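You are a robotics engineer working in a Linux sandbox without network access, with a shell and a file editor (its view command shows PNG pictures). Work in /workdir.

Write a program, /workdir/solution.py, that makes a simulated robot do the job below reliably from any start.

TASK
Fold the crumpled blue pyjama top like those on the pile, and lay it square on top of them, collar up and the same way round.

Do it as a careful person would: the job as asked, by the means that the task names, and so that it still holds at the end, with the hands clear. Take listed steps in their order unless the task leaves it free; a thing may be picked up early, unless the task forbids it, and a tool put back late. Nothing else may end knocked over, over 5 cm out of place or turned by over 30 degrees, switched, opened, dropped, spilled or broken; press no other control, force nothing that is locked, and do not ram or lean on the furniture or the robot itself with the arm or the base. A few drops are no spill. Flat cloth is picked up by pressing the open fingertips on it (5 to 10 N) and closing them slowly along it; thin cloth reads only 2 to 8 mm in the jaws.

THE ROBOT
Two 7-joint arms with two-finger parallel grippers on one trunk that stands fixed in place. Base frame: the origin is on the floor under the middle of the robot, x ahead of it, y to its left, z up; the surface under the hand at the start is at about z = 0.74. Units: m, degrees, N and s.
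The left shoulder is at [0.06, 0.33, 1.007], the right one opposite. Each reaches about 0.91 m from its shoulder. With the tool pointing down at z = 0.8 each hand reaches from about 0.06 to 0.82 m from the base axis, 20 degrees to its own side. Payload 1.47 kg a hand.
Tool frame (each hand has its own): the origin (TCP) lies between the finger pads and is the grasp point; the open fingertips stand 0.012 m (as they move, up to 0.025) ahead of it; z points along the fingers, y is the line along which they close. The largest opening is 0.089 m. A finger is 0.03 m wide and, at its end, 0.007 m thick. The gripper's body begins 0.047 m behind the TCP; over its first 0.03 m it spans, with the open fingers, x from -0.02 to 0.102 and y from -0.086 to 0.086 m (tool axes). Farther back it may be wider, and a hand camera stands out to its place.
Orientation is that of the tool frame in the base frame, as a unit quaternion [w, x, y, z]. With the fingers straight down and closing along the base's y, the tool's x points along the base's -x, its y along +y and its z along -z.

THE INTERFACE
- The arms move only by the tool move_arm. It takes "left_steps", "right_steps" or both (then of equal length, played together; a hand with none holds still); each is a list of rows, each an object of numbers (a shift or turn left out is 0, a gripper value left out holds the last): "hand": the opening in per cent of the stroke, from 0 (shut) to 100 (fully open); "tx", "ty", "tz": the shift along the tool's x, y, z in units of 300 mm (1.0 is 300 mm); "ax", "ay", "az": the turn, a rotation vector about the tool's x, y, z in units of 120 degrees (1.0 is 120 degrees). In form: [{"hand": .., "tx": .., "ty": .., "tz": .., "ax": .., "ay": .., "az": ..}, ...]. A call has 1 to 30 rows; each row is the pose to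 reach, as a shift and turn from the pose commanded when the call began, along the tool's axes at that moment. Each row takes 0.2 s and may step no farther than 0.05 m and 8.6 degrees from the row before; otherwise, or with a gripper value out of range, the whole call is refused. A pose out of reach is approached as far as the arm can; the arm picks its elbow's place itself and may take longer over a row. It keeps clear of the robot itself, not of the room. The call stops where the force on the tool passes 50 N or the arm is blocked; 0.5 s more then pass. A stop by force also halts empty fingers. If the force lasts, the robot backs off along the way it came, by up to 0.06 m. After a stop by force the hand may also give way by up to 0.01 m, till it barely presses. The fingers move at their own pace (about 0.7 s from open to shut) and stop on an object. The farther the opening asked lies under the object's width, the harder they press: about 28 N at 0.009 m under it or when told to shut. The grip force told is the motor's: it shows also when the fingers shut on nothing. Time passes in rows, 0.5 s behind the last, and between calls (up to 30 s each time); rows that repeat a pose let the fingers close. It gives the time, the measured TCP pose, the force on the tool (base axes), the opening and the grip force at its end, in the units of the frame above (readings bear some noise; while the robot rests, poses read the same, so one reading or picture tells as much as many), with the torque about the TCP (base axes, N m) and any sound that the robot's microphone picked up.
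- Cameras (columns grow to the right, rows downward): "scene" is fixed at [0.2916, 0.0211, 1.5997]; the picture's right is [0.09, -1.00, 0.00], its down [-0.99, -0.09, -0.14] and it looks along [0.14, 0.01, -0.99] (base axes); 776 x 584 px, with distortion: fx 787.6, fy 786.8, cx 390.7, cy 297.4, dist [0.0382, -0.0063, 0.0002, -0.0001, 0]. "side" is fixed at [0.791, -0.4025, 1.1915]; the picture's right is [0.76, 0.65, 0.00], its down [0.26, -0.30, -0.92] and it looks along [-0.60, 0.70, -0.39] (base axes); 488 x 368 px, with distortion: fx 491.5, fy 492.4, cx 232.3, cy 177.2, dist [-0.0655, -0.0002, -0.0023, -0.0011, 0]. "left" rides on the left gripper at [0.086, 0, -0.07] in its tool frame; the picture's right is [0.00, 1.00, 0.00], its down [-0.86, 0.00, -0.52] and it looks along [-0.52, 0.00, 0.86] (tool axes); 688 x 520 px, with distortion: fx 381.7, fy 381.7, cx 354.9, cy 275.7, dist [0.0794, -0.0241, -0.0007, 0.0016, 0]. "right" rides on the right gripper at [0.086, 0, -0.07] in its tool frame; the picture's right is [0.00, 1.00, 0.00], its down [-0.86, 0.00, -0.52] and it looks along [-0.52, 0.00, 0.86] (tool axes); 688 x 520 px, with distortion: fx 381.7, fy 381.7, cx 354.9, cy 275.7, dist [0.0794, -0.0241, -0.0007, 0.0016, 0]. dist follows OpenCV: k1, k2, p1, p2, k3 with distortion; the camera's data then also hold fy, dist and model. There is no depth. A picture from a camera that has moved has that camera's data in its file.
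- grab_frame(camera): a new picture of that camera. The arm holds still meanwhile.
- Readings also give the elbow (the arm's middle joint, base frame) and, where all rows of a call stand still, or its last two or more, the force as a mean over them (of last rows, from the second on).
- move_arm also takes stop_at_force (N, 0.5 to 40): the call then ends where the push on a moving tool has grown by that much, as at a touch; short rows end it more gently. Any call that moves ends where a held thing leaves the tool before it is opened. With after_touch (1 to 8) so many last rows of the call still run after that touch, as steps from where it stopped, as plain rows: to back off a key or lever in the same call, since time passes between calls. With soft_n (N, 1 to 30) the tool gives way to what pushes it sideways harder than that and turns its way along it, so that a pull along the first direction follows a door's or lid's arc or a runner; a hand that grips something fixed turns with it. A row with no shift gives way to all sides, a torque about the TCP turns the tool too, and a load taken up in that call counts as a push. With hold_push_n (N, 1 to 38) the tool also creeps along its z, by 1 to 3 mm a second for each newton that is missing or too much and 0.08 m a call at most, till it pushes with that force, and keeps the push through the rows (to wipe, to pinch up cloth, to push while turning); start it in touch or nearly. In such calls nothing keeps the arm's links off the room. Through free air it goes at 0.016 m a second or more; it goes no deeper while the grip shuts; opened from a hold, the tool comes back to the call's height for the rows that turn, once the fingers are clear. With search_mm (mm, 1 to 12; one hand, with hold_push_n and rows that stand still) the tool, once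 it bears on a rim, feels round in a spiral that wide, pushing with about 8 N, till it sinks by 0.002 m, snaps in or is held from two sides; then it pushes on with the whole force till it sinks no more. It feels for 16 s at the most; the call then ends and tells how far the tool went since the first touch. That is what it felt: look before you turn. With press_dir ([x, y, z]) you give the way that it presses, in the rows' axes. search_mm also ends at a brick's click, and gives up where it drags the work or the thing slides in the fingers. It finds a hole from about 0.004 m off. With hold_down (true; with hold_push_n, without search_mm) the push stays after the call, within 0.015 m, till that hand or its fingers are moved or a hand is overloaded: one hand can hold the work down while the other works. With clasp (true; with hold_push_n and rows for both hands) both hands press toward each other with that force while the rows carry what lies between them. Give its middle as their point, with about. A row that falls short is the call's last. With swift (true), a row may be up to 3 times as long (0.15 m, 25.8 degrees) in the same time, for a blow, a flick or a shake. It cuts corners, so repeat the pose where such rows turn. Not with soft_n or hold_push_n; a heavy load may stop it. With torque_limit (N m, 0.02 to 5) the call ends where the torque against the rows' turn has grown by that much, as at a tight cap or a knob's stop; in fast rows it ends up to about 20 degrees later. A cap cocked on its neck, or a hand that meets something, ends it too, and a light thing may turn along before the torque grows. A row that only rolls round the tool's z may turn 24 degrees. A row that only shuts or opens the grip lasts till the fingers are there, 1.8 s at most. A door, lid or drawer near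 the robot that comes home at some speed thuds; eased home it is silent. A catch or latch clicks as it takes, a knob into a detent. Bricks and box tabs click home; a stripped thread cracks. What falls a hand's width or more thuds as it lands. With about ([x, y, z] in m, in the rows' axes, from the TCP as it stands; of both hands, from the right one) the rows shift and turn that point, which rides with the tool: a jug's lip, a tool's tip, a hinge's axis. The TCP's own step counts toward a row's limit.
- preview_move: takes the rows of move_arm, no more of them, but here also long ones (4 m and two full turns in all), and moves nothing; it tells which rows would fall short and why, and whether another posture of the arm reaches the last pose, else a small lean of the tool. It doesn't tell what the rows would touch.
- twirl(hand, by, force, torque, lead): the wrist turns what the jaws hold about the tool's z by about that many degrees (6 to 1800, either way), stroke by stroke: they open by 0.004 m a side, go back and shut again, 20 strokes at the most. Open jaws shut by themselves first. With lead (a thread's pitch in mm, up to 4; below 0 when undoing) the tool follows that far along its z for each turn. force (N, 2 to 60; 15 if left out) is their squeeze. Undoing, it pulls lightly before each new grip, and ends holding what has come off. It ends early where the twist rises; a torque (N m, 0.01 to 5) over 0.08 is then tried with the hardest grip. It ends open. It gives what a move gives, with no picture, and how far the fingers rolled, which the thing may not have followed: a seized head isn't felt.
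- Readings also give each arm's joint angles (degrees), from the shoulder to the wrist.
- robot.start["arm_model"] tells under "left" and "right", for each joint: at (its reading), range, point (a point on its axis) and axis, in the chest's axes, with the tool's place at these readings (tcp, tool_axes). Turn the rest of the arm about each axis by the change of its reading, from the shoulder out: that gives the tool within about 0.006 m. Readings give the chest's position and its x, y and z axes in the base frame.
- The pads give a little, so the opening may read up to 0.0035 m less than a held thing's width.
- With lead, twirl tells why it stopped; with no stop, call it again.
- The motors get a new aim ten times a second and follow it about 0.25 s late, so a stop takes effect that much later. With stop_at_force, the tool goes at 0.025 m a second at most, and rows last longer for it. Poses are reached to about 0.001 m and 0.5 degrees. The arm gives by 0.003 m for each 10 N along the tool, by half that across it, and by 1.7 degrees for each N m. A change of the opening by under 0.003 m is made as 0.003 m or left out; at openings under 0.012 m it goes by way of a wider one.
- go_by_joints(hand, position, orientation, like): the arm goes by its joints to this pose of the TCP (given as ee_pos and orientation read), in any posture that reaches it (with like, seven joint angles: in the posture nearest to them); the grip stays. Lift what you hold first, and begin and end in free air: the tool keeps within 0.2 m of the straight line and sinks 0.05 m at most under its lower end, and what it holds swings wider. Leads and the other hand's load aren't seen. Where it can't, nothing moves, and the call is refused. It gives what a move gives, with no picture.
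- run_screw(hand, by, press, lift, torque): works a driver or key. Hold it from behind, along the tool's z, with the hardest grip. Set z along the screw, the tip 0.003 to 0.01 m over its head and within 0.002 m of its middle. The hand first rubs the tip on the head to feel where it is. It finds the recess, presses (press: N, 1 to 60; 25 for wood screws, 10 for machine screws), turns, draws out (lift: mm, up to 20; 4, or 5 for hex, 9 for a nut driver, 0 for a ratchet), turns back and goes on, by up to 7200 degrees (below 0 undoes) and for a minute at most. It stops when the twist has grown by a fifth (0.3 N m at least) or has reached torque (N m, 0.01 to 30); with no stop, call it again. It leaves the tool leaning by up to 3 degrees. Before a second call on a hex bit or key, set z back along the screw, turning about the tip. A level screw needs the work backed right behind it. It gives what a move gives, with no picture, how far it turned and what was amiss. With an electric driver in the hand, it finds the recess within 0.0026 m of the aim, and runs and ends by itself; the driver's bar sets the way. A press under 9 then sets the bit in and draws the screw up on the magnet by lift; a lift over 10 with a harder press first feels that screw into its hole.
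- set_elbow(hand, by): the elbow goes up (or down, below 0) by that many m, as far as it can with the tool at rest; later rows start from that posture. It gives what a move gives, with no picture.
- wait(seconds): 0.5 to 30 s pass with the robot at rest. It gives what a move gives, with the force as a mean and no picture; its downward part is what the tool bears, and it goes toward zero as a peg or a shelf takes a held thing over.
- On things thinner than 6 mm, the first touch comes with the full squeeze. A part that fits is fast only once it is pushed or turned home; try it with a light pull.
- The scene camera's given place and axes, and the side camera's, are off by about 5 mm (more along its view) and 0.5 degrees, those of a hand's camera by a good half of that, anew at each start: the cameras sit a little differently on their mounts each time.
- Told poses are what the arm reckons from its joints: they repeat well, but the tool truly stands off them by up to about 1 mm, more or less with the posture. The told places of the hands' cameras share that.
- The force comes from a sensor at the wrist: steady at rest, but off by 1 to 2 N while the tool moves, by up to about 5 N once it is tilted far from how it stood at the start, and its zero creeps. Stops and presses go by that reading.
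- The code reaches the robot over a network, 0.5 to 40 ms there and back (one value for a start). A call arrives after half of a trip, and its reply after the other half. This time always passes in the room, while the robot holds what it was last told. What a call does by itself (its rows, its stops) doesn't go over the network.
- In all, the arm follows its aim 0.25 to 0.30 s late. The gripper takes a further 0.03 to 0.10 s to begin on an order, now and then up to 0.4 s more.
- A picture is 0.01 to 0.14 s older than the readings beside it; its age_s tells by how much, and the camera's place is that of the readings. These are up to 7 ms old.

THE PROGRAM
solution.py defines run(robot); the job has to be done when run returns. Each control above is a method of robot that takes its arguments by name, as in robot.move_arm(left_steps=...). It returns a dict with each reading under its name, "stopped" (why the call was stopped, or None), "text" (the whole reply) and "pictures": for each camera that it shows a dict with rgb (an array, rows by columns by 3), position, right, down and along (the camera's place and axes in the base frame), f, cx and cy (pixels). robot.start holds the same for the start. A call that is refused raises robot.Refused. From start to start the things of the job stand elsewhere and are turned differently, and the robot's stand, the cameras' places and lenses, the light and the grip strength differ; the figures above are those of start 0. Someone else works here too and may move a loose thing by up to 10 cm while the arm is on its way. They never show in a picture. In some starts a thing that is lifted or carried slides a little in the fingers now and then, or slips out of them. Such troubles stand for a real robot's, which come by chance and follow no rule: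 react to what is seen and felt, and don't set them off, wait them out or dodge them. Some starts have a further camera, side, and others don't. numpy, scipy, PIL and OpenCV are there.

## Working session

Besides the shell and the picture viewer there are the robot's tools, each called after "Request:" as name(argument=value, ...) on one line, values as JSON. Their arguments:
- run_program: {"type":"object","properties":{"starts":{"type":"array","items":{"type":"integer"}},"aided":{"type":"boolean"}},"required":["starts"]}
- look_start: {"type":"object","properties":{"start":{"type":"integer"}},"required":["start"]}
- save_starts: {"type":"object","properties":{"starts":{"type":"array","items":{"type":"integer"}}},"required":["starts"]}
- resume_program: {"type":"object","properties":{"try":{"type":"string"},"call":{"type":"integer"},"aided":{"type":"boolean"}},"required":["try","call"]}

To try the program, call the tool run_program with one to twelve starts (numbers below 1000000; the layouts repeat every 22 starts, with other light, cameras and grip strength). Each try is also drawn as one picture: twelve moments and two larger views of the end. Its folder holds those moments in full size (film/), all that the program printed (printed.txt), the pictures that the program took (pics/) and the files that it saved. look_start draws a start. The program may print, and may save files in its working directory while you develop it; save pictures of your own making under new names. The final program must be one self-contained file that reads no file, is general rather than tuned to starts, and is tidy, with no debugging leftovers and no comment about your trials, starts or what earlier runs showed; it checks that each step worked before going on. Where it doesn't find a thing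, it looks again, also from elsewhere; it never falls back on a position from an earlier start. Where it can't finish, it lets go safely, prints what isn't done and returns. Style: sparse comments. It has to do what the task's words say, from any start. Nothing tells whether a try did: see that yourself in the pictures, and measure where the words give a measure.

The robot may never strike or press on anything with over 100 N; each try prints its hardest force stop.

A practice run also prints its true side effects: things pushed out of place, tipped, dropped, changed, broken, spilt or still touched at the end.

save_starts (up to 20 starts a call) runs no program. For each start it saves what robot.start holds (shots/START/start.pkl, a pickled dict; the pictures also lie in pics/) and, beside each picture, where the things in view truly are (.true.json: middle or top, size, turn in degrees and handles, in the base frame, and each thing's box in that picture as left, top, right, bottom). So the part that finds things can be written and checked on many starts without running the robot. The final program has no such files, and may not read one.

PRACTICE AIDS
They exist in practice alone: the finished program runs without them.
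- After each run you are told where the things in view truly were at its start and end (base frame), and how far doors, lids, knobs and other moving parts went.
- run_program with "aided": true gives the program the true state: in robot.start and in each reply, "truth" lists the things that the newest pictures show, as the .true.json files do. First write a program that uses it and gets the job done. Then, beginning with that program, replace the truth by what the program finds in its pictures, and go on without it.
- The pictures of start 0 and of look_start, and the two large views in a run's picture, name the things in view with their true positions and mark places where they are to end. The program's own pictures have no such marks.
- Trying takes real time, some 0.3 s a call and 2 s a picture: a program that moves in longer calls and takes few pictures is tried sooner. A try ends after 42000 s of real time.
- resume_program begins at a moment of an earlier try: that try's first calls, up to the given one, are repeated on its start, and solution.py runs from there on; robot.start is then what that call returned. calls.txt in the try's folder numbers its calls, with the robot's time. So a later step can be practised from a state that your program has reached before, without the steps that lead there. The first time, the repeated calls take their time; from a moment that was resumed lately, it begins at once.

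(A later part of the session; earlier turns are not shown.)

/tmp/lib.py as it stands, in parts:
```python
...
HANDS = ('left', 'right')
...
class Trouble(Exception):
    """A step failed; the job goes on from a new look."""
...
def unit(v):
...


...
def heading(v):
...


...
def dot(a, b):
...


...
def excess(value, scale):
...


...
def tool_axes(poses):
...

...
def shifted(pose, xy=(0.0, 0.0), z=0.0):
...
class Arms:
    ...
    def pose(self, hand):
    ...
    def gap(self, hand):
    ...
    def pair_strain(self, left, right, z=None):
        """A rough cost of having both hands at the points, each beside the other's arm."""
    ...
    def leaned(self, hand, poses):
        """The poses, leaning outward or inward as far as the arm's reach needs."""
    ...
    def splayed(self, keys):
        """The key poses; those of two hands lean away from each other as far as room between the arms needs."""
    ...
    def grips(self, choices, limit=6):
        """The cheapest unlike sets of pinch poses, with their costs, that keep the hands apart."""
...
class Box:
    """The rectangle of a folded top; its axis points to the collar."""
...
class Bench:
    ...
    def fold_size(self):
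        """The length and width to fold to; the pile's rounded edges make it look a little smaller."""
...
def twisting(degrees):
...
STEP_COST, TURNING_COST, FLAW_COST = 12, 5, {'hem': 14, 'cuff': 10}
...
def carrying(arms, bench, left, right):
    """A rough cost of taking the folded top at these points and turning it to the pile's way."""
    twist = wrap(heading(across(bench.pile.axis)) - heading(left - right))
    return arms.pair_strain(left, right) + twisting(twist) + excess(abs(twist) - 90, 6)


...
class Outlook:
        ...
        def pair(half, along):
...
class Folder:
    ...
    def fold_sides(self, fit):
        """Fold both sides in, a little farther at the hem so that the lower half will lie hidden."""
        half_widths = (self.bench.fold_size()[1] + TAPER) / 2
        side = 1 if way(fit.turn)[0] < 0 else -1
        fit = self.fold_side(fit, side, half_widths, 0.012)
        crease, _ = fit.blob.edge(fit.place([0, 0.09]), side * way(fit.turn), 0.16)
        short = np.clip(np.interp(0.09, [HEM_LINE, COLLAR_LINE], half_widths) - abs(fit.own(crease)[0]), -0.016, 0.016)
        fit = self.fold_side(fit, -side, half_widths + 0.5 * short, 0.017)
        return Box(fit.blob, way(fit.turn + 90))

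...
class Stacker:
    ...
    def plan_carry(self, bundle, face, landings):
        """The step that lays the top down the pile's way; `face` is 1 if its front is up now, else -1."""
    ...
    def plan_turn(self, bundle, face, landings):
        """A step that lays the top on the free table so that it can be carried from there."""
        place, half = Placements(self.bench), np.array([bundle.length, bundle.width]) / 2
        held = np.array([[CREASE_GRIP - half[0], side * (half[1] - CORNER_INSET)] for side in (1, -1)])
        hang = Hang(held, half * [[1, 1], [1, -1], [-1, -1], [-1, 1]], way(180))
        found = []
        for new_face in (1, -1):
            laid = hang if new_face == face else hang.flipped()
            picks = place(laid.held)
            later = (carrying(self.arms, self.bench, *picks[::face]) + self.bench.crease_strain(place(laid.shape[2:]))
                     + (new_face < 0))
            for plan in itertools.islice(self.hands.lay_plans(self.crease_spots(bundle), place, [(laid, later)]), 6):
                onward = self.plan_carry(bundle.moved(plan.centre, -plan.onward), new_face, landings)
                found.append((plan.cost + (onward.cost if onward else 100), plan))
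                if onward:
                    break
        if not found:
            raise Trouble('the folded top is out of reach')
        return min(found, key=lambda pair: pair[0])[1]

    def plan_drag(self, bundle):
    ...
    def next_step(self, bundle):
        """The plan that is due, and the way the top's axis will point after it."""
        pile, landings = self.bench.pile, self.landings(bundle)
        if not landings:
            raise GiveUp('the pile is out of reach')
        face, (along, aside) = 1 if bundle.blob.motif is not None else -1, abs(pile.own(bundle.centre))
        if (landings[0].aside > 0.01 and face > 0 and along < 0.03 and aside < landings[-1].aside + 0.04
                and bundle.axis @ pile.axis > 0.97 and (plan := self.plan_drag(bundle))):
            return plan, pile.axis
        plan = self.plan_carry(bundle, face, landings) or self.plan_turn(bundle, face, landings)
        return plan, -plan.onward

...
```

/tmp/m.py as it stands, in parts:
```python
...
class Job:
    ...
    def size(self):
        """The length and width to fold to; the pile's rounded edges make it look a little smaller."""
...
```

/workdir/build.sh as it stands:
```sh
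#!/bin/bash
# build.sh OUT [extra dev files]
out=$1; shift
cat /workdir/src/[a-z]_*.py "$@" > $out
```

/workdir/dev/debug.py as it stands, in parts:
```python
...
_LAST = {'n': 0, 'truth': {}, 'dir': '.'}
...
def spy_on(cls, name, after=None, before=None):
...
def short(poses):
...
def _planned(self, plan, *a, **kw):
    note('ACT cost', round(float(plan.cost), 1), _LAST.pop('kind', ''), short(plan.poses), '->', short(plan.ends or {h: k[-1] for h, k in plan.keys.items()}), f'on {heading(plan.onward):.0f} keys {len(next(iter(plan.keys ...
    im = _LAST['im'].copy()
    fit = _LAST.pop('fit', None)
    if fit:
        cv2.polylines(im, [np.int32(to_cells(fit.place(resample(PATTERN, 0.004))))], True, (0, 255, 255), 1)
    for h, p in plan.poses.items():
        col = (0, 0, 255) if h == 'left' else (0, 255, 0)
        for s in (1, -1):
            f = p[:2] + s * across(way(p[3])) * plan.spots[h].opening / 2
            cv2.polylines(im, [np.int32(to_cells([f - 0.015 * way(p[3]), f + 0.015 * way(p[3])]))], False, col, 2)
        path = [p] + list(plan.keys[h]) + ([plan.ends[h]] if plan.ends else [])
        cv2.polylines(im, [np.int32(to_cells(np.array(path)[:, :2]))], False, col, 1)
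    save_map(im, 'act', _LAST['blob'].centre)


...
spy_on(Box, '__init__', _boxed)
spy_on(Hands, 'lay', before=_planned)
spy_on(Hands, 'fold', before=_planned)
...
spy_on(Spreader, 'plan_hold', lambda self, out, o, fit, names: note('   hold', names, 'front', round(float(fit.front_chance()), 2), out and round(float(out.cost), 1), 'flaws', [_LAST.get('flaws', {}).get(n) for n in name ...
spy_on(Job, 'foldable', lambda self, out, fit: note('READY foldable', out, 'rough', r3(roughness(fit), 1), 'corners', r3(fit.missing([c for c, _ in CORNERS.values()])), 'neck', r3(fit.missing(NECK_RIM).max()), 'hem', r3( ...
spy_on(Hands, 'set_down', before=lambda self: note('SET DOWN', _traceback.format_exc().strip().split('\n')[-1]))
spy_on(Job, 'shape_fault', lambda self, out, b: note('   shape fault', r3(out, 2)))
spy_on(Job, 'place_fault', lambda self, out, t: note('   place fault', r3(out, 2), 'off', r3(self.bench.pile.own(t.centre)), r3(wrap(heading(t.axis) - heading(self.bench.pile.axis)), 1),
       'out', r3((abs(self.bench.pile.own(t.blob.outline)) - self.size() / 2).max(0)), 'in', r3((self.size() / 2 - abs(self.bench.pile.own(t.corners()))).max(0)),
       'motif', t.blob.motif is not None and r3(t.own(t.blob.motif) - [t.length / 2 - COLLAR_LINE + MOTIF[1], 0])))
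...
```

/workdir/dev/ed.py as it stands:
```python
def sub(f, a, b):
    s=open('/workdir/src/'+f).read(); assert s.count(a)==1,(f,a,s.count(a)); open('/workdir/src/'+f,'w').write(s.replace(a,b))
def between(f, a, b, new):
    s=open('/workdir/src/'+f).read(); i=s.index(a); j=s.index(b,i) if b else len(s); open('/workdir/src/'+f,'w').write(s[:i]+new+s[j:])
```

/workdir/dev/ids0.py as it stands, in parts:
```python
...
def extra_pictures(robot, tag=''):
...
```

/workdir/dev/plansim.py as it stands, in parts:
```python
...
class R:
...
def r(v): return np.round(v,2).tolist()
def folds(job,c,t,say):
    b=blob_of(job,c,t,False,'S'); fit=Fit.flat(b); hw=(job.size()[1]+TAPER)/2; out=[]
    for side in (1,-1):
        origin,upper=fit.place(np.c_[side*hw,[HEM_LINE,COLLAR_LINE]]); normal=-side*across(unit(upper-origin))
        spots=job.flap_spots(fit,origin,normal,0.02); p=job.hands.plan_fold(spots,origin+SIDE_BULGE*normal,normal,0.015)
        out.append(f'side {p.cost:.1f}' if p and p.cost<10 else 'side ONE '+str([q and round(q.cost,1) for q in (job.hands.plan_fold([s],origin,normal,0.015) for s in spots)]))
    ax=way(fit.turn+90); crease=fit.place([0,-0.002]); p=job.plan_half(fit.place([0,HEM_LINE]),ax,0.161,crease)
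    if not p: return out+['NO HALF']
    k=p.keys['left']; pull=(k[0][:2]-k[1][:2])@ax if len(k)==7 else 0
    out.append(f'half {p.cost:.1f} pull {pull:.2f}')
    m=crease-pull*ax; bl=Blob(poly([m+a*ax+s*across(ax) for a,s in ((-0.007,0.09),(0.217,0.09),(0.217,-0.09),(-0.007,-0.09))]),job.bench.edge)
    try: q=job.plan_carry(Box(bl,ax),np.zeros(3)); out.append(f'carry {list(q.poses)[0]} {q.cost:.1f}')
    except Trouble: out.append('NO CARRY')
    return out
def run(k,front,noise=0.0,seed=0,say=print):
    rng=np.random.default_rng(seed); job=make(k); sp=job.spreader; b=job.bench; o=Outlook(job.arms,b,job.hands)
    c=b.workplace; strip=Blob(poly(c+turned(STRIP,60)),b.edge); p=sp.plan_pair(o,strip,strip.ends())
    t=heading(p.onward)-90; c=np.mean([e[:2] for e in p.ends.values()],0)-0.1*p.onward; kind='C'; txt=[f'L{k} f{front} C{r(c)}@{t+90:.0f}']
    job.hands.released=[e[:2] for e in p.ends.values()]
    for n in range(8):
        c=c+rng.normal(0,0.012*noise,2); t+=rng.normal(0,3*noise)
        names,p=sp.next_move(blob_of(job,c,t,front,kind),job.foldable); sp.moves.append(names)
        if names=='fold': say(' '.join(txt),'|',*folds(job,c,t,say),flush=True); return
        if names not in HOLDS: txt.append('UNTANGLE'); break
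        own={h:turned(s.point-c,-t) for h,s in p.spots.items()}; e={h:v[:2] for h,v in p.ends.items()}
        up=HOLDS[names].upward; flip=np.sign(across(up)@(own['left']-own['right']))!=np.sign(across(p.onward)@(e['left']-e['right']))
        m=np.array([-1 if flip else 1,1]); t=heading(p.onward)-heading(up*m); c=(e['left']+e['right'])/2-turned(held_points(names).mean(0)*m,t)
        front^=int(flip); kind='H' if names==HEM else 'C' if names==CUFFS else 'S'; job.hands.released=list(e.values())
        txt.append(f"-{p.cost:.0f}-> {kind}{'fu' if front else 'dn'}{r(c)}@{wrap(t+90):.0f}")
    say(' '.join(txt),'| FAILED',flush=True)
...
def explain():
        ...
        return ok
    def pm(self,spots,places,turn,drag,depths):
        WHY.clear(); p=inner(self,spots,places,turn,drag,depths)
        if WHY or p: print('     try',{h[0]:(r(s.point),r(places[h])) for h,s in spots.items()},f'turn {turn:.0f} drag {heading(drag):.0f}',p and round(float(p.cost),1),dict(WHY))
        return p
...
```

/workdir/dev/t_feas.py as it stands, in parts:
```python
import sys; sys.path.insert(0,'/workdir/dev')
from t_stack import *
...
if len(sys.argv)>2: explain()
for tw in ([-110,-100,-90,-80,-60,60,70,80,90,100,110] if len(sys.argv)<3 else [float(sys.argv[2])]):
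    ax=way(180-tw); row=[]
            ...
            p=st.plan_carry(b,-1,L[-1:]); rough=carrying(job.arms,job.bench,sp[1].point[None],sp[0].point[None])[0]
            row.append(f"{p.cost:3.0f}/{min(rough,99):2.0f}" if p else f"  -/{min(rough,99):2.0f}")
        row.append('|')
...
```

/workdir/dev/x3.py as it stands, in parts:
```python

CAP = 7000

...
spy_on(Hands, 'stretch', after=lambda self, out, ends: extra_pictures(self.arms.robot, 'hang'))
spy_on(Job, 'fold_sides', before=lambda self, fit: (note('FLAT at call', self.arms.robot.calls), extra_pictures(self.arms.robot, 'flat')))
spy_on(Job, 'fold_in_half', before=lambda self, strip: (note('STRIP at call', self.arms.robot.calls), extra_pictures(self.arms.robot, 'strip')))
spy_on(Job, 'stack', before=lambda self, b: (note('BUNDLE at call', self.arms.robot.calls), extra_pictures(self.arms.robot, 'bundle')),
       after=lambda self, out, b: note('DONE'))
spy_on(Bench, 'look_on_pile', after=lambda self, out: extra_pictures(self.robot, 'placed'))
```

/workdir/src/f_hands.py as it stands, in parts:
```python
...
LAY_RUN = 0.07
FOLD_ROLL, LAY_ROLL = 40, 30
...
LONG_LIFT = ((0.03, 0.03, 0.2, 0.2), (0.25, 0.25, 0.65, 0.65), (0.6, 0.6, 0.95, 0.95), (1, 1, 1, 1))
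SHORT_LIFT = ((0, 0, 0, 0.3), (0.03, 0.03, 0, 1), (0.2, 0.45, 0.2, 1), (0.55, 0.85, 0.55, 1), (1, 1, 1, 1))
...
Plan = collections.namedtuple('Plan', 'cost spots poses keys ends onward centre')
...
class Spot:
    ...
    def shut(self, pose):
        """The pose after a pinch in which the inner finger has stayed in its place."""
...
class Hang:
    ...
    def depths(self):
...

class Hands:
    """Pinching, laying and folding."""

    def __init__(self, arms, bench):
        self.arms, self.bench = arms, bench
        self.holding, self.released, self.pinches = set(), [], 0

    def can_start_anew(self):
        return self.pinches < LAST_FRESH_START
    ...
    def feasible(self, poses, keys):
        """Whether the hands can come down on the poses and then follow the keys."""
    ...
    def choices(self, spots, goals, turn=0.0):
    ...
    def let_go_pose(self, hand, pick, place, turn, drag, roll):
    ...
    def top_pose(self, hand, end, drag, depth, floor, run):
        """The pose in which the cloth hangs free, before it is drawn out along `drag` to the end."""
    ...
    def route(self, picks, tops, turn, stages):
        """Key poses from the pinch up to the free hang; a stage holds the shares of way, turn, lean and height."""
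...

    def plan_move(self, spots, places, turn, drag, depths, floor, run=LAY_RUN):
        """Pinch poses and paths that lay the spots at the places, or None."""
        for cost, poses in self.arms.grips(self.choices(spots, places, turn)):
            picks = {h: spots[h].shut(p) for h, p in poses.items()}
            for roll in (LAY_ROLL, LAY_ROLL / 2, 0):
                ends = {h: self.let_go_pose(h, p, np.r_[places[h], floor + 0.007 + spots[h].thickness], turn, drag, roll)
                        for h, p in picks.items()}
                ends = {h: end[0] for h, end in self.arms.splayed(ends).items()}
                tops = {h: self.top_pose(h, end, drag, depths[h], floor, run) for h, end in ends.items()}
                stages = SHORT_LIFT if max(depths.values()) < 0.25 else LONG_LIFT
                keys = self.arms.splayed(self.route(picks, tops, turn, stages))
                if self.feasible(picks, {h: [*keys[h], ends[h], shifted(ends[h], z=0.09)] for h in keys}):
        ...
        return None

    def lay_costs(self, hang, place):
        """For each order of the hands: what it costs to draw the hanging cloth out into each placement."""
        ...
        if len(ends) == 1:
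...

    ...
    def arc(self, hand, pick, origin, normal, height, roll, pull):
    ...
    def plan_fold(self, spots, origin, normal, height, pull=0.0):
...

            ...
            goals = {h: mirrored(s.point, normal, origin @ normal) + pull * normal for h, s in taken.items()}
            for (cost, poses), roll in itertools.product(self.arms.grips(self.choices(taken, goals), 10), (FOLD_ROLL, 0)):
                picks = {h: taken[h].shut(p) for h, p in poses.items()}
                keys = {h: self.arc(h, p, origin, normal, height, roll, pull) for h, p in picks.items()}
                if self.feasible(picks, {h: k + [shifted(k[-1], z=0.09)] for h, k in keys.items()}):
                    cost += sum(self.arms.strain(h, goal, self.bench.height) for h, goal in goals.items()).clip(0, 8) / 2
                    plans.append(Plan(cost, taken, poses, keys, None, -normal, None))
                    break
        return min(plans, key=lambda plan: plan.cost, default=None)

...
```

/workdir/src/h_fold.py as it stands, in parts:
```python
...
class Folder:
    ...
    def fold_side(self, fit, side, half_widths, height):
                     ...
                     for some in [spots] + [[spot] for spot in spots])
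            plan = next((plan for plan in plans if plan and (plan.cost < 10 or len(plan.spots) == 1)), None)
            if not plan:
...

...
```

```bash
cd /workdir; cat > /tmp/e5.py <<'E'
import sys; sys.path.insert(0,'/workdir/dev')
from ed import *
between('f_hands.py','    def plan_move(self','    def lay_costs(','''    def moves(self, spots, places, turn, drag, depths, floor, run):
        """Pinch poses and paths that lay the spots at the places."""
        stages = SHORT_LIFT if max(depths.values()) < 0.25 else LONG_LIFT
        for cost, poses in self.arms.grips(self.choices(spots, places, turn)):
            picks = {h: spots[h].shut(p) for h, p in poses.items()}
            for roll in (LAY_ROLL, LAY_ROLL / 2, 0):
                ends = {h: self.let_go_pose(h, p, np.r_[places[h], floor + 0.007 + spots[h].thickness], turn, drag, roll)
                        for h, p in picks.items()}
                ends = {h: end[0] for h, end in self.arms.splayed(ends).items()}
                tops = {h: self.top_pose(h, end, drag, depths[h], floor, run) for h, end in ends.items()}
                keys = self.arms.splayed(self.route(picks, tops, turn, stages))
                if self.feasible(picks, {h: [*keys[h], ends[h], shifted(ends[h], z=0.09)] for h in keys}):
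                    yield Plan(cost, spots, poses, keys, ends, drag, None)
                    break

    def plan_move(self, spots, places, turn, drag, depths, floor, run=LAY_RUN):
        """The best of these moves, or None; a folded top must not be wrenched between the hands."""
        plans = self.moves(spots, places, turn, drag, depths, floor, run)
        if max(depths.values()) >= 0.25:
            return next(plans, None)
        return min((plan._replace(cost=plan.cost + (wrench(plan) / 12) ** 2) for plan in plans),
                   key=lambda plan: plan.cost, default=None)

''')
sub('f_hands.py','''class Hands:''','''def wrench(plan):
    """By how many degrees the line between the hands comes to turn in the fingers."""
    path = {h: np.vstack([plan.poses[h], plan.keys[h], plan.ends[h]]) for h in HANDS}
    line = unit(path['left'][:, :3] - path['right'][:, :3])
    held = np.array([np.einsum('nij,ni->nj', tool_axes(poses), line) for poses in path.values()])
    return np.degrees(np.arccos(np.clip(dot(held, held[:, :1]), -1, 1))).max()


class Hands:''')
E
python /tmp/e5.py; ./build.sh /tmp/lib.py; sed -i 's|row.append(f"{p.cost:3.0f}/{min(rough,99):2.0f}" if p else f"  -/{min(rough,99):2.0f}")|row.append(f"{p.cost:3.0f}w{wrench(p):2.0f}/{min(rough,99):2.0f}" if p else f"     -/{min(rough,99):2.0f}")|; s|\[-110,-100,-90,-80,-60,60,70,80,90,100,110\]|[-120,-100,-90,-60,0,60,90,100,120]|; s/L\[-1:\]/L[:1]/' dev/t_feas.py; (python dev/t_feas.py 0 > /tmp/f0.txt &) ; time python dev/t_feas.py 16; sleep 10; cat /tmp/f0.txt
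```

```text
 -120   4w16/34   5w15/31   6w15/30      -/29 |      -/35      -/33      -/31      -/33 |  12w20/37  20w15/35      -/37      -/99 |
 -100   3w16/ 7   5w16/ 5   6w17/ 5      -/ 4 |      -/ 8   5w16/ 6  15w14/ 5  21w25/ 7 |  10w18/ 9  16w22/ 8  26w21/ 9      -/85 |
  -90   4w19/ 3   3w13/ 2   6w14/ 1  15w20/ 1 |   3w16/ 4   5w13/ 2  11w19/ 2  19w22/ 2 |   6w17/ 4  11w18/ 3  14w21/ 5      -/77 |
  -60   3w14/ 0   4w19/ 0   4w18/ 0   4w19/ 0 |   3w16/ 1   4w18/ 0   4w18/ 0   9w20/ 1 |   4w19/ 1   6w16/ 1   9w18/ 1  19w26/64 |
    0   3w18/ 0   3w18/ 0   4w18/ 0   4w18/ 0 |   3w18/ 0   3w18/ 0   4w18/ 0   4w15/ 0 |   4w16/ 0   4w18/ 0   4w17/ 0   6w18/ 1 |
   60   4w16/ 0   4w18/ 0   4w18/ 0   4w18/ 1 |   6w18/ 0   4w13/ 0   4w16/ 1   4w18/ 1 |      -/ 1  11w26/ 1   7w21/ 1   6w18/ 2 |
   90   6w14/ 1   5w17/ 2   5w14/ 3   4w13/ 5 |      -/ 2   6w17/ 2   4w17/ 4   4w16/ 6 |  19w32/ 5  28w33/ 3  10w22/ 4   8w21/ 7 |
  100   6w14/ 5   4w16/ 5   5w14/ 7   4w18/10 |      -/ 5   6w18/ 6   7w13/ 8   4w13/11 |      -/ 9  23w37/ 8      -/ 9      -/12 |
  120      -/30      -/31   5w17/34   4w13/68 |      -/31      -/33  10w26/35      -/39 |      -/37  29w36/35      -/37      -/43 |
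 -120      -/34      -/31   5w 7/30      -/29 |      -/35      -/33      -/31      -/33 |  14w25/37  21w18/35      -/37      -/99 |
 -100   1w 6/ 7   3w12/ 5   5w 9/ 5      -/ 4 |      -/ 8   4w 8/ 6  16w17/ 5  21w26/ 7 |  12w24/ 9  17w27/ 8  28w26/ 9      -/85 |
  -90   1w 6/ 3   3w10/ 2   5w 9/ 1      -/ 1 |   3w 5/ 4   4w 8/ 2   9w11/ 2  24w21/ 2 |   6w18/ 4  10w17/ 3  15w15/ 5      -/77 |
  -60   1w 6/ 0   2w 9/ 0   2w 8/ 0   3w 8/ 0 |   1w 6/ 1   2w 8/ 0   3w 9/ 0   7w12/ 1 |   3w10/ 1   6w16/ 1  10w21/ 1  21w17/64 |
    0   2w 8/ 0   2w 8/ 0   2w 8/ 0   2w 8/ 0 |   2w 8/ 0   2w 8/ 0   2w 8/ 0   3w 9/ 0 |   2w 6/ 0   3w 9/ 0   3w 8/ 0   5w10/ 1 |
   60   3w 6/ 0   3w 7/ 0   3w 7/ 0   3w 7/ 1 |   5w 8/ 0   3w 5/ 0   3w 6/ 1   3w 9/ 1 |  10w13/ 1   6w 8/ 1   4w 8/ 1   4w 8/ 2 |
   90   5w 7/ 1   4w10/ 2   3w 5/ 3   3w 5/ 5 |  10w11/ 2   5w 6/ 2   3w 9/ 4   3w 6/ 6 |  13w15/ 5  10w10/ 3   6w13/ 4   4w 8/ 7 |
  100   6w 9/ 5   4w10/ 5   4w 9/ 7   3w 7/10 |  16w13/ 5   5w 7/ 6   6w10/ 8   4w 6/11 |  26w15/ 9  15w17/ 8  11w16/ 9  10w 9/12 |
  120   6w 8/30      -/31   4w 6/34   4w 6/68 |      -/31      -/33      -/35      -/39 |      -/37  22w17/35  14w19/37      -/43 |
real	1m9.741s
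user	1m8.256s
sys	0m0.276s
```

```bash
cd /workdir; python - <<'E'
import sys; sys.path.insert(0,'/workdir/dev')
from ed import *
sub('g_spread.py',"""    return arms.pair_strain(left, right) + twisting(twist) + excess(abs(twist) - 90, 6)""","""    far = excess((left + right)[..., 0] / 2 - 0.45, 0.09)
    return arms.pair_strain(left, right) + twisting(twist) * (1 + 2 * far) + excess(abs(twist) - 92, 6)""")
E
./build.sh /tmp/lib.py; (python dev/t_stack.py 0,3,16,20,15 0,30,-30,90 > /tmp/f0.txt &) ; time python dev/t_stack.py 21,9,12,1,7 0,30,-30,90; sleep 15; cat /tmp/f0.txt
```

```text
L 21 (0.55, -0.615) work [0.55, 0.0] [(0.25, 0.0, 0.03), (0.28, 0.0, 0.03)]
   [0.61, 0.0] 0.0 7>[0.49, -0.04]@-90u 2s 2>[0.55, -0.37]@0u 0s DRAG 0>[0.55, -0.62]@0u 0s
   [0.6, 0.0] 30.0 6>[0.48, -0.04]@-90u 3s 3>[0.55, -0.37]@0u 1s DRAG 0>[0.55, -0.62]@0u 0s
   [0.6, 0.0] -30.0 6>[0.51, -0.06]@80u 3s 1>[0.55, -0.37]@0u 0s DRAG 0>[0.55, -0.62]@0u 0s
   [0.51, 0.0] 90.0 9>[0.55, -0.37]@0u 1s DRAG 0>[0.55, -0.62]@0u 0s
L 9 (0.6, -0.665) work [0.6, 0.0] [(0.34, 0.0, 0.03), (0.37, 0.0, 0.03)]
   [0.66, 0.0] 0.0 8>[0.53, -0.04]@-90u 3s 2>[0.6, -0.33]@0u 1s DRAG 0>[0.6, -0.67]@0u 0s
   [0.65, 0.0] 30.0 7>[0.56, 0.02]@-80u 4s 2>[0.6, -0.33]@0u 1s DRAG 0>[0.6, -0.67]@0u 0s
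   [0.65, 0.0] -30.0 8>[0.56, -0.1]@80u 4s 1>[0.6, -0.33]@0u 1s DRAG 0>[0.6, -0.67]@0u 0s
   [0.56, 0.0] 90.0 14>[0.6, -0.33]@0u 1s DRAG 0>[0.6, -0.67]@0u 0s
L 12 (0.7, -0.115) work [0.7, 0.21] [(0.0, 0.0, 0.06), (0.0, 0.0, 0.03), (0.004, 3.0, 0.02)]
   [0.76, 0.21] 0.0 14>[0.63, 0.18]@90u 5s 4>[0.7, -0.12]@0u 1s
   [0.75, 0.21] 30.0 15>[0.63, 0.18]@90u 8s 4>[0.7, -0.12]@0u 1s
   [0.75, 0.21] -30.0 14>[0.63, 0.18]@90u 5s 4>[0.7, -0.12]@0u 1s
   [0.66, 0.21] 90.0 6>[0.7, -0.12]@0u 1s
L 1 (0.55, -0.065) work [0.55, 0.25] [(0.0, 0.0, 0.06), (0.0, 0.0, 0.03), (0.004, 3.0, 0.02)]
   [0.61, 0.25] 0.0 8>[0.48, 0.2]@90u 3s 3>[0.54, 0.2]@-10u 8s 2>[0.55, -0.07]@0u 0s
   [0.6, 0.25] 30.0 7>[0.48, 0.2]@100d 4s 3>[0.55, -0.07]@0u 0s
   [0.6, 0.25] -30.0 8>[0.48, 0.2]@90u 2s 3>[0.54, 0.2]@-10u 8s 2>[0.55, -0.07]@0u 0s
   [0.51, 0.25] 90.0 3>[0.55, -0.07]@0u 1s
L 7 (0.6, -0.215) work [0.6, 0.11] [(0.0, 0.0, 0.06), (0.0, 0.0, 0.03), (0.004, 3.0, 0.02)]
   [0.66, 0.11] 0.0 8>[0.53, 0.04]@90u 2s 2>[0.6, -0.22]@0u 1s
   [0.65, 0.11] 30.0 8>[0.56, 0.1]@-80u 3s 3>[0.6, -0.22]@0u 1s
   [0.65, 0.11] -30.0 7>[0.53, 0.04]@90u 2s 2>[0.6, -0.22]@0u 1s
   [0.56, 0.11] 90.0 5>[0.6, -0.22]@0u 0s
L 0 (0.45, -0.315) work [0.5, 0.01] [(0.0, 0.0, 0.06), (0.0, 0.0, 0.03), (0.004, 3.0, 0.02)]
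   [0.6, 0.01] 0.0 5>[0.39, 0.02]@90u 2s 1>[0.45, -0.32]@0u 0s
   [0.59, 0.01] 30.0 5>[0.39, -0.02]@-90u 3s 2>[0.45, -0.32]@0u 0s
   [0.59, 0.01] -30.0 4>[0.39, 0.02]@90u 3s 1>[0.45, -0.32]@0u 0s
   [0.5, 0.01] 90.0 6>[0.45, -0.32]@0u 1s
L 3 (0.4, -0.365) work [0.5, 0.0] [(0.0, 0.0, 0.06), (0.0, 0.0, 0.03), (0.004, 3.0, 0.02)]
   [0.6, 0.0] 0.0 5>[0.34, 0.04]@90u 2s 1>[0.4, -0.37]@0u 0s
   [0.59, 0.0] 30.0 4>[0.34, -0.04]@-90u 3s 3>[0.4, -0.37]@0u 0s
   [0.59, 0.0] -30.0 11>[0.4, -0.37]@0u 1s
   [0.5, 0.0] 90.0 10>[0.4, -0.37]@0u 1s
L 16 (0.6, -0.365) work [0.6, 0.0] [(0.004, 3.0, 0.02)]
   [0.66, 0.0] 0.0 8>[0.53, 0.04]@90u 2s 1>[0.6, -0.36]@3u 0s
   [0.65, 0.0] 30.0 7>[0.56, 0.02]@-80u 3s 3>[0.6, -0.36]@3u 1s
   [0.65, 0.0] -30.0 7>[0.56, -0.02]@80u 4s 1>[0.6, -0.36]@3u 0s
   [0.56, 0.0] 90.0 16>[0.6, -0.36]@3u 1s
L 20 (0.45, -0.515) work [0.5, 0.0] [(0.07, 0.0, 0.03), (0.1, 0.0, 0.03)]
   [0.6, 0.0] 0.0 5>[0.39, 0.02]@90u 2s 1>[0.45, -0.45]@0u 0s DRAG 0>[0.45, -0.52]@0u 0s
   [0.59, 0.0] 30.0 4>[0.39, -0.02]@-90u 3s 3>[0.45, -0.45]@0u 0s DRAG 0>[0.45, -0.52]@0u 0s
   [0.59, 0.0] -30.0 11>[0.45, -0.45]@0u 1s DRAG 0>[0.45, -0.52]@0u 0s
   [0.5, 0.0] 90.0 8>[0.45, -0.45]@0u 1s DRAG 0>[0.45, -0.52]@0u 0s
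L 15 (0.55, -0.415) work [0.55, 0.0] [(0.04, 0.0, 0.03), (0.07, 0.0, 0.03)]
   [0.61, 0.0] 0.0 7>[0.49, 0.04]@90u 2s 1>[0.55, -0.38]@0u 0s DRAG 0>[0.55, -0.42]@0u 0s
   [0.6, 0.0] 30.0 6>[0.48, -0.04]@-90u 3s 3>[0.55, -0.38]@0u 1s DRAG 0>[0.55, -0.42]@0u 0s
   [0.6, 0.0] -30.0 6>[0.48, 0.04]@90u 3s 1>[0.55, -0.38]@0u 0s DRAG 0>[0.55, -0.42]@0u 0s
   [0.51, 0.0] 90.0 11>[0.55, -0.38]@0u 1s DRAG 0>[0.55, -0.42]@0u 0s
real	1m23.082s
user	1m21.984s
sys	0m0.582s
```

```bash
cd /workdir; python - <<'E'
import sys; sys.path.insert(0,'/workdir/dev')
from ed import *
sub('i_stack.py',"""        if not found:
            raise Trouble('the folded top is out of reach')
        return min(found, key=lambda pair: pair[0])[1]
""","""        return min(found, key=lambda plan: plan.cost, default=None)
""")
sub('i_stack.py',"found.append((plan.cost + (onward.cost if onward else 100), plan))","found.append(plan._replace(cost=plan.cost + (onward.cost if onward else 100) + TURNING_COST))")
sub('i_stack.py',"""        plan = self.plan_carry(bundle, face, landings) or self.plan_turn(bundle, face, landings)
        return plan, -plan.onward""","""        plans = [self.plan_carry(bundle, face, landings)]
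        if not plans[0] or plans[0].cost > 2 * TURNING_COST:
            plans.append(self.plan_turn(bundle, face, landings))
        if not any(plans):
            raise Trouble('the folded top is out of reach')
        plan = min(filter(None, plans), key=lambda plan: plan.cost)
        return plan, -plan.onward""")
s=open('dev/debug.py').read()
s=s.replace("spy_on(Hands, 'lay', before=_planned)","spy_on(Hands, 'carry', before=_planned)").replace("spy_on(Job, 'foldable'","spy_on(Folder, 'foldable'").replace("spy_on(Job, 'shape_fault'","spy_on(Stacker, 'shape_fault'").replace("spy_on(Job, 'place_fault'","spy_on(Stacker, 'place_fault'").replace("self.size()","self.bench.fold_size()")
s=s.replace("f'on {heading(plan.onward):.0f} keys","'top ' + short({h: k[-1] for h, k in plan.keys.items()}) + f' wrench {wrench(plan):.0f}' if plan.ends and len(plan.ends) == 2 and len(plan.keys['left']) == 5 else '', f'on {heading(plan.onward):.0f} keys")
open('dev/debug.py','w').write(s)
s=open('dev/x3.py').read()
s=s.replace("spy_on(Job, 'fold_sides'","spy_on(Folder, 'fold_sides'").replace("spy_on(Job, 'fold_in_half'","spy_on(Folder, 'fold_in_half'").replace("spy_on(Job, 'stack'","spy_on(Stacker, 'stack'").replace("self.arms.robot.calls), extra_pictures(self.arms.robot","self.bench.robot.calls), extra_pictures(self.bench.robot").replace("'look_on_pile', after=lambda self, out:","'look_closely', after=lambda self, out, a:").replace('CAP = 7000','CAP = 7500')
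s+='''

def _hung(self):
    if len(self.holding) and self.arms.gap(next(iter(self.holding))) > 0.004 and self.arms.pose(next(iter(self.holding)))[2] > 0.81 and _LAST.get('stacking'):
        extra_pictures(self.arms.robot, 'held')


spy_on(Hands, 'check_hold', after=lambda self, out: _hung(self))
spy_on(Stacker, 'stack', before=lambda self, b: _LAST.update(stacking=True))
spy_on(Spreader, 'spread', before=lambda self, f: _LAST.update(stacking=False))
'''
open('dev/x3.py','w').write(s)
s=open('dev/plansim.py').read()
s=s.replace("job.size()","job.bench.fold_size()").replace("job.flap_spots","job.folder.flap_spots").replace("job.plan_half","job.folder.plan_half").replace("job.foldable","job.folder.foldable")
s=s.replace("try: q=job.plan_carry(Box(bl,ax),np.zeros(3)); out.append(f'carry {list(q.poses)[0]} {q.cost:.1f}')","try: q,_=job.stacker.next_step(Box(bl,ax)); out.append(f'carry {r(q.centre)} {q.cost:.1f}')").replace("def pm(self,spots,places,turn,drag,depths):","def pm(self,spots,places,turn,drag,depths,*a):").replace("p=inner(self,spots,places,turn,drag,depths)","p=inner(self,spots,places,turn,drag,depths,*a)")
open('dev/plansim.py','w').write(s)
E
./build.sh /tmp/lib.py; ./build.sh /tmp/m.py dev/debug.py dev/ids0.py dev/x3.py; (timeout 500 python dev/plansim.py 2,4,15,16,20,21,9 > /tmp/p.txt 2>&1 &); FLAT=1 timeout 400 python dev/runmock.py /tmp/m.py 21;  grep -v '^   #\|PICS\|FOUND\|truth\|^FIT\|   hold\|out of reach: row' mock/21/log.txt | cut -c1-220 | head -50; cat /tmp/p.txt
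```

```text
The top is not folded and stacked: the top does not lie neatly on the pile
21 real 137 sim 823 awake 241 acts 42 downs 10 ikwarn 28 [(79.2, 'left', np.float64(0.021), [0.78, 0.15, 0.85], [175.0, -107.0, -29.0, 52.0, -140.0, 106.0, -32.0])]
BOX centre [0.551, -0.615] axis 0.0 w 0.191 l 0.231 fill 0.98 spill 0.000
SURVEY edge 0.351 height 0.737 pile 0.78 {'name': 'folded green pyjama top', 'centre': [np.float64(0.551), np.float64(-0.615), 0.771], 'yaw': -90}
ACT cost 44.5 hem1+hem-1 L(0.801,0.137 -60 10,-17) R(0.801,-0.137 60 10,17) -> L(0.385,0.030 -60 4,-12) R(0.385,-0.227 60 5,17)  on 180 keys 4 r6
READY foldable True rough 5.9 corners [0.018, 0.022, 0.021, 0.005] neck 0.01 hem 0.006
ACT cost 50.3 hem-1+cuff-1 L(0.650,0.109 -25 0,-0) R(0.385,0.023 6 0,0) -> L(0.372,0.165 57 12,3) R(0.416,-0.100 87 16,-3)  on 177 keys 4 r12
READY foldable True rough 875.0 corners [0.002, 0.003, 0.04, 0.026] neck 0.052 hem 0.003
ACT cost 25.7 hem1+cuff1 L(0.785,0.146 -58 8,-13) R(0.673,-0.147 77 0,0) -> L(0.750,0.232 -31 -3,-13) R(0.778,-0.069 103 13,3)  on 13 keys 4 r19
READY foldable True rough 0.0 corners [0.002, 0.001, 0.002, 0.019] neck 0.0 hem 0.001
FLAT at call 67
ACT cost 0.6 fold L(0.396,0.057 -67 0,0) R(0.529,-0.158 -52 0,0) -> L(0.530,0.113 -67 -37,-15) R(0.616,-0.117 -52 -21,-9)  on 23 keys 6 r26
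ACT cost 2.5  L(0.471,0.018 98 2,-15) R(0.525,-0.074 -52 -6,8) -> L(0.561,0.051 98 -31,-29) R(0.612,-0.032 -52 -20,4)  on 23 keys 6 r27
ACT cost 1.5  L(0.475,0.045 -67 8,-18) R(0.530,-0.081 -52 -9,12) -> L(0.564,0.082 -67 -29,-34) R(0.617,-0.039 -52 -21,8)  on 23 keys 6 r28
ACT cost 2.5  L(0.758,0.242 -71 0,-0) R(0.790,-0.057 64 11,23) -> L(0.573,0.177 -71 21,9) R(0.700,-0.076 64 18,25)  on -161 keys 6 r29
ACT cost 0.3  L(0.734,0.020 -67 4,-9) -> L(0.645,-0.019 -67 34,6)  on -157 keys 6 r30
ACT cost 0.2  L(0.650,0.206 -67 0,-0) -> L(0.561,0.168 -67 20,11)  on -157 keys 6 r30
ACT cost 0.2  L(0.666,0.227 -67 0,-0) -> L(0.577,0.189 -67 20,11)  on -157 keys 6 r31
BOX centre [0.587, 0.068] axis 119.6 w 0.206 l 0.417 fill 0.90 spill 0.003
STRIP at call 139
ACT cost 9.0  L(0.743,-0.068 -45 18,-18) R(0.613,-0.142 60 13,22) -> L(0.597,0.201 -45 14,-17) R(0.454,0.121 60 39,-24)  on 120 keys 6 r33
BOX centre [0.551, 0.143] axis 118.3 w 0.208 l 0.247 fill 0.93 spill 0.018
BUNDLE at call 150
BOX centre [0.551, -0.615] axis 0.0 w 0.191 l 0.231 fill 0.98 spill -0.000
   shape fault 1.5
ACT cost 3.9  L(0.679,0.078 28 -9,-5) R(0.535,0.000 28 -3,26) -> L(0.438,-0.283 87 30,-11) R(0.438,-0.447 90 15,13) top L(0.685,-0.289 87 52,-23) R(0.685,-0.441 90 0,13) wrench 12 on -180 keys 5 r35
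BOX centre [0.559, -0.354] axis -9.5 w 0.251 l 0.194 fill 0.93 spill 0.029
   shape fault 2.49
SET DOWN Trouble: the top does not lie neatly on the pile
ACT cost 0.0 strip R(0.616,-0.479 27 0,0) -> R(0.472,0.216 27 8,-11)  on 110 keys 4 r38
ACT cost 79.3 hem-1+cuff-1 L(0.489,0.210 13 0,0) R(0.628,0.085 -7 0,-0) -> L(0.776,0.140 -40 7,-2) R(0.758,-0.088 -60 7,2)  on 3 keys 4 r42
ACT cost 42.3 hem-1+cuff-1 L(0.751,0.035 -57 8,-13) R(0.729,-0.068 -110 7,19) -> L(0.768,0.120 -46 4,-11) R(0.759,-0.210 -99 -1,21)  on -3 keys 4 r47
ACT cost 57.6 hem-1+cuff-1 L(0.394,0.123 -6 0,-0) R(0.712,0.083 86 2,25) -> L(0.768,0.104 -93 9,-3) R(0.744,-0.200 -2 -2,1)  on -3 keys 4 r52
READY foldable True rough 1.1 corners [0.028, 0.0, 0.0, 0.001] neck 0.0 hem -0.0
FLAT at call 227
ACT cost 0.6 fold L(0.512,0.190 50 0,0) R(0.374,0.003 65 0,0) -> L(0.598,0.145 50 -25,13) R(0.520,-0.064 65 -36,17)  on -25 keys 6 r60
ACT cost 0.7  L(0.494,0.124 51 0,0) R(0.410,-0.083 66 0,0) -> L(0.580,0.080 51 -24,11) R(0.498,-0.123 66 -36,17)  on -24 keys 6 r61
ACT cost 0.9  L(0.523,0.137 51 -6,-8) R(0.443,-0.014 66 4,9) -> L(0.609,0.093 51 -23,0) R(0.531,-0.054 66 -32,26)  on -24 keys 6 r62
ACT cost 0.1  R(0.456,0.035 66 0,0) -> R(0.545,-0.004 66 -37,16)  on -24 keys 6 r63
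ACT cost 1.6  L(0.783,0.105 40 15,13) R(0.741,-0.191 70 0,0) -> L(0.697,0.146 40 27,8) R(0.562,-0.125 70 24,-12)  on 160 keys 6 r63
BOX centre [0.585, -0.016] axis -110.9 w 0.179 l 0.424 fill 1.01 spill 0.037
STRIP at call 279
SET DOWN Trouble: the sides are not folded to the width of the pile
ACT cost 51.1 hem1+cuff1 L(0.608,0.171 -108 0,-0) R(0.443,-0.101 72 0,0) -> L(0.731,0.098 -67 1,-2) R(0.785,-0.205 114 7,2)  on -3 keys 4 r67
ACT cost 43.2 hem1+cuff1 L(0.571,0.095 -98 0,-0) R(0.507,-0.169 83 0,0) -> L(0.772,0.081 -82 10,-4) R(0.783,-0.180 99 8,3)  on -3 keys 4 r71
READY foldable True rough 5.4 corners [0.002, 0.0, 0.033, 0.043] neck -0.0 hem 0.0
FLAT at call 310
ACT cost 0.7 fold L(0.512,0.164 -89 0,0) R(0.374,-0.105 76 0,0) -> L(0.607,0.144 -89 -25,6) R(0.567,-0.154 76 -39,10)  on -14 keys 6 r78
ACT cost 1.4  L(0.753,0.091 -85 1,-15) R(0.779,-0.145 65 6,14) -> L(0.657,0.104 -85 18,-17) R(0.644,-0.116 65 20,7)  on 170 keys 6 r79
ACT cost 0.4  R(0.691,-0.223 80 0,0) -> R(0.595,-0.206 80 18,-4)  on 170 keys 6 r80
BOX centre [0.611, -0.056] axis -104.6 w 0.194 l 0.425 fill 0.93 spill 0.021
STRIP at call 342
L2 f0 C[0.59, 0.04]@-10 -37-> Hdn[0.56, 0.12]@-20 | side 0.4 side ONE [np.float64(0.0), np.float64(0.0)] half 1.8 pull 0.00 carry [0.44, 0.04] 11.2
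L2 f1 C[0.59, 0.04]@-10 -37-> Hfu[0.56, 0.12]@-20 -43-> Sdn[0.55, -0.02]@-110 | side 0.6 side 1.1 half 10.5 pull 0.00 carry [0.5, -0.37] 4.0
L4 f0 C[0.62, 0.04]@-0 -46-> Hdn[0.6, 0.12]@-10 | side 0.6 side ONE [np.float64(0.0), np.float64(0.0)] half 2.5 pull 0.00 carry [0.49, 0.04] 12.2
L4 f1 C[0.62, 0.04]@-0 -46-> Hfu[0.6, 0.12]@-10 -56-> Sdn[0.56, 0.01]@-90 | side 0.7 side 1.3 NO HALF
L15 f0 C[0.62, 0.0]@-0 -45-> Hdn[0.6, 0.12]@-10 | side 0.6 side ONE [np.float64(0.0), np.float64(0.0)] half 2.5 pull 0.00 carry [0.49, 0.04] 12.5
```

```bash
cd /workdir; cat /tmp/p.txt | cut -c1-200 | tail -9; python - <<'E'
import sys; sys.path.insert(0,'/workdir/dev')
from ed import *
sub('f_hands.py',"""                keys = {h: self.arc(h, p, origin, normal, height, roll, pull) for h, p in picks.items()}
                if self.feasible(picks, {h: k + [shifted(k[-1], z=0.09)] for h, k in keys.items()}):
""","""                arcs = {h: self.arms.leaned(h, self.arc(h, p, origin, normal, height, roll, pull)) for h, p in picks.items()}
                keys = self.arms.splayed(arcs)
                if self.feasible(picks, {h: [*k, shifted(k[-1], z=0.09)] for h, k in keys.items()}):
                    cost += max(abs(keys[h] - arcs[h]).max() / 8 for h in keys) ** 2
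""")
sub('f_hands.py',"""                    plans.append(Plan(cost, taken, poses, keys, None, -normal, None))
                    break
""","""                    plans.append(Plan(cost, taken, poses, keys, None, -normal, None))
""")
sub('f_hands.py',"""(FOLD_ROLL, 0)):
                picks""","""(FOLD_ROLL, 0)):
                cost += 1.5 * (roll == 0)
                if any(plan.cost < cost for plan in plans):
                    continue
                picks""")
E
sed -n '/def plan_fold/,/def fold/p' src/f_hands.py; ./build.sh /tmp/lib.py; pkill -f plansim; (timeout 280 python dev/plansim.py 4,21,1 > /tmp/p.txt 2>&1 &);  timeout 280 python dev/plansim.py 20,9,12; cat /tmp/p.txt
```

```text
L2 f0 C[0.59, 0.04]@-10 -37-> Hdn[0.56, 0.12]@-20 | side 0.4 side ONE [np.float64(0.0), np.float64(0.0)] half 1.8 pull 0.00 carry [0.44, 0.04] 11.2
L2 f1 C[0.59, 0.04]@-10 -37-> Hfu[0.56, 0.12]@-20 -43-> Sdn[0.55, -0.02]@-110 | side 0.6 side 1.1 half 10.5 pull 0.00 carry [0.5, -0.37] 4.0
L4 f0 C[0.62, 0.04]@-0 -46-> Hdn[0.6, 0.12]@-10 | side 0.6 side ONE [np.float64(0.0), np.float64(0.0)] half 2.5 pull 0.00 carry [0.49, 0.04] 12.2
L4 f1 C[0.62, 0.04]@-0 -46-> Hfu[0.6, 0.12]@-10 -56-> Sdn[0.56, 0.01]@-90 | side 0.7 side 1.3 NO HALF
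L15 f0 C[0.62, 0.0]@-0 -45-> Hdn[0.6, 0.12]@-10 | side 0.6 side ONE [np.float64(0.0), np.float64(0.0)] half 2.5 pull 0.00 carry [0.49, 0.04] 12.5
L15 f1 C[0.62, 0.0]@-0 -45-> Hfu[0.6, 0.12]@-10 -53-> Sdn[0.57, -0.04]@-100 | side 0.6 side 0.9 half 14.0 pull 0.12 carry [0.55, -0.38] 10.4
    def plan_fold(self, spots, origin, normal, height, pull=0.0):
        """Pinch poses and arcs that turn the flap on the normal's side over the line through the origin.

        With `pull` the whole cloth is first drawn that far along the normal.
        """
        plans = []
        for hands in itertools.permutations(HANDS, len(spots)):
            taken = dict(zip(hands, spots))
            goals = {h: mirrored(s.point, normal, origin @ normal) + pull * normal for h, s in taken.items()}
            for (cost, poses), roll in itertools.product(self.arms.grips(self.choices(taken, goals), 10), (FOLD_ROLL, 0)):
                cost += 1.5 * (roll == 0)
                if any(plan.cost < cost for plan in plans):
                    continue
                picks = {h: taken[h].shut(p) for h, p in poses.items()}
                arcs = {h: self.arms.leaned(h, self.arc(h, p, origin, normal, height, roll, pull)) for h, p in picks.items()}
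                keys = self.arms.splayed(arcs)
                if self.feasible(picks, {h: [*k, shifted(k[-1], z=0.09)] for h, k in keys.items()}):
                    cost += max(abs(keys[h] - arcs[h]).max() / 8 for h in keys) ** 2
                    cost += sum(self.arms.strain(h, goal, self.bench.height) for h, goal in goals.items()).clip(0, 8) / 2
                    plans.append(Plan(cost, taken, poses, keys, None, -normal, None))
        return min(plans, key=lambda plan: plan.cost, default=None)

    def fold(self, plan):
L20 f0 C[0.6, -0.02]@20 -34-> Hdn[0.51, -0.0]@-30 | side 0.2 side 2.2 half 1.9 pull 0.00 carry [0.39, 0.02] 10.8
L20 f1 C[0.6, -0.02]@20 -34-> Hfu[0.51, -0.0]@-30 -42-> Sdn[0.56, -0.06]@-110 | side 0.7 side 1.4 half 10.3 pull 0.00 carry [0.45, -0.45] 4.0
L9 f0 C[0.66, -0.08]@10 -57-> Hfu[0.63, -0.18]@-150 -58-> Sdn[0.58, -0.11]@-80 | side 0.7 side 2.2 half 3.9 pull 0.06 carry [0.6, -0.33] 7.6
L9 f1 C[0.66, -0.08]@10 -57-> Hdn[0.63, -0.18]@-150 | side 0.9 side ONE [np.float64(0.1), np.float64(1.2)] half 8.8 pull 0.00 carry [0.6, -0.33] 3.2
L12 f0 C[0.73, 0.28]@-0 -119-> Hfu[0.69, 0.24]@150 -104-> Sdn[0.63, 0.19]@90 | side 4.7 side 0.8 half 9.2 pull 0.06 carry [0.7, -0.12] 3.9
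L12 f1 C[0.73, 0.28]@-0 -119-> Hdn[0.69, 0.24]@150 -108-> Sfu[0.66, 0.23]@80 -106-> Sdn[0.61, 0.22]@90 -86-> Sdn[0.66, 0.2]@90 | side 6.8 side 0.8 half 9.7 pull 0.06 carry [0.7, -0.12] 5.8
L4 f0 C[0.62, 0.04]@-0 -46-> Hdn[0.6, 0.12]@-10 | side 0.6 side ONE [np.float64(0.0), np.float64(0.0)] half 2.5 pull 0.00 carry [0.49, 0.04] 12.2
L4 f1 C[0.62, 0.04]@-0 -46-> Hfu[0.6, 0.12]@-10 -56-> Sdn[0.56, 0.01]@-90 | side 0.7 side 1.3 half 5.7 pull 0.00 carry [0.55, -0.32] 4.4
L21 f0 C[0.62, -0.04]@10 -45-> Hdn[0.6, -0.14]@10 | side 8.8 side 0.7 half 2.6 pull 0.00 carry [0.49, -0.04] 13.2
L21 f1 C[0.62, -0.04]@10 -45-> Hfu[0.6, -0.14]@10 -53-> Sdn[0.57, 0.03]@100 | side 1.0 side 0.8 half 7.4 pull 0.00 carry [0.55, -0.37] 5.8
```

```bash
cd /workdir; sed -i 's/(plan.cost < 10 or len(plan.spots) == 1)/(plan.cost < 7 or len(plan.spots) == 1)/' src/h_fold.py; ./build.sh /tmp/t.py dev/debug.py dev/ids0.py dev/x3.py; FLAT=-1 timeout 100 python dev/runmock.py /tmp/t.py 4; grep -c Traceback mock/4/log.txt; cp /tmp/t.py solution.py
```

```text
0
```

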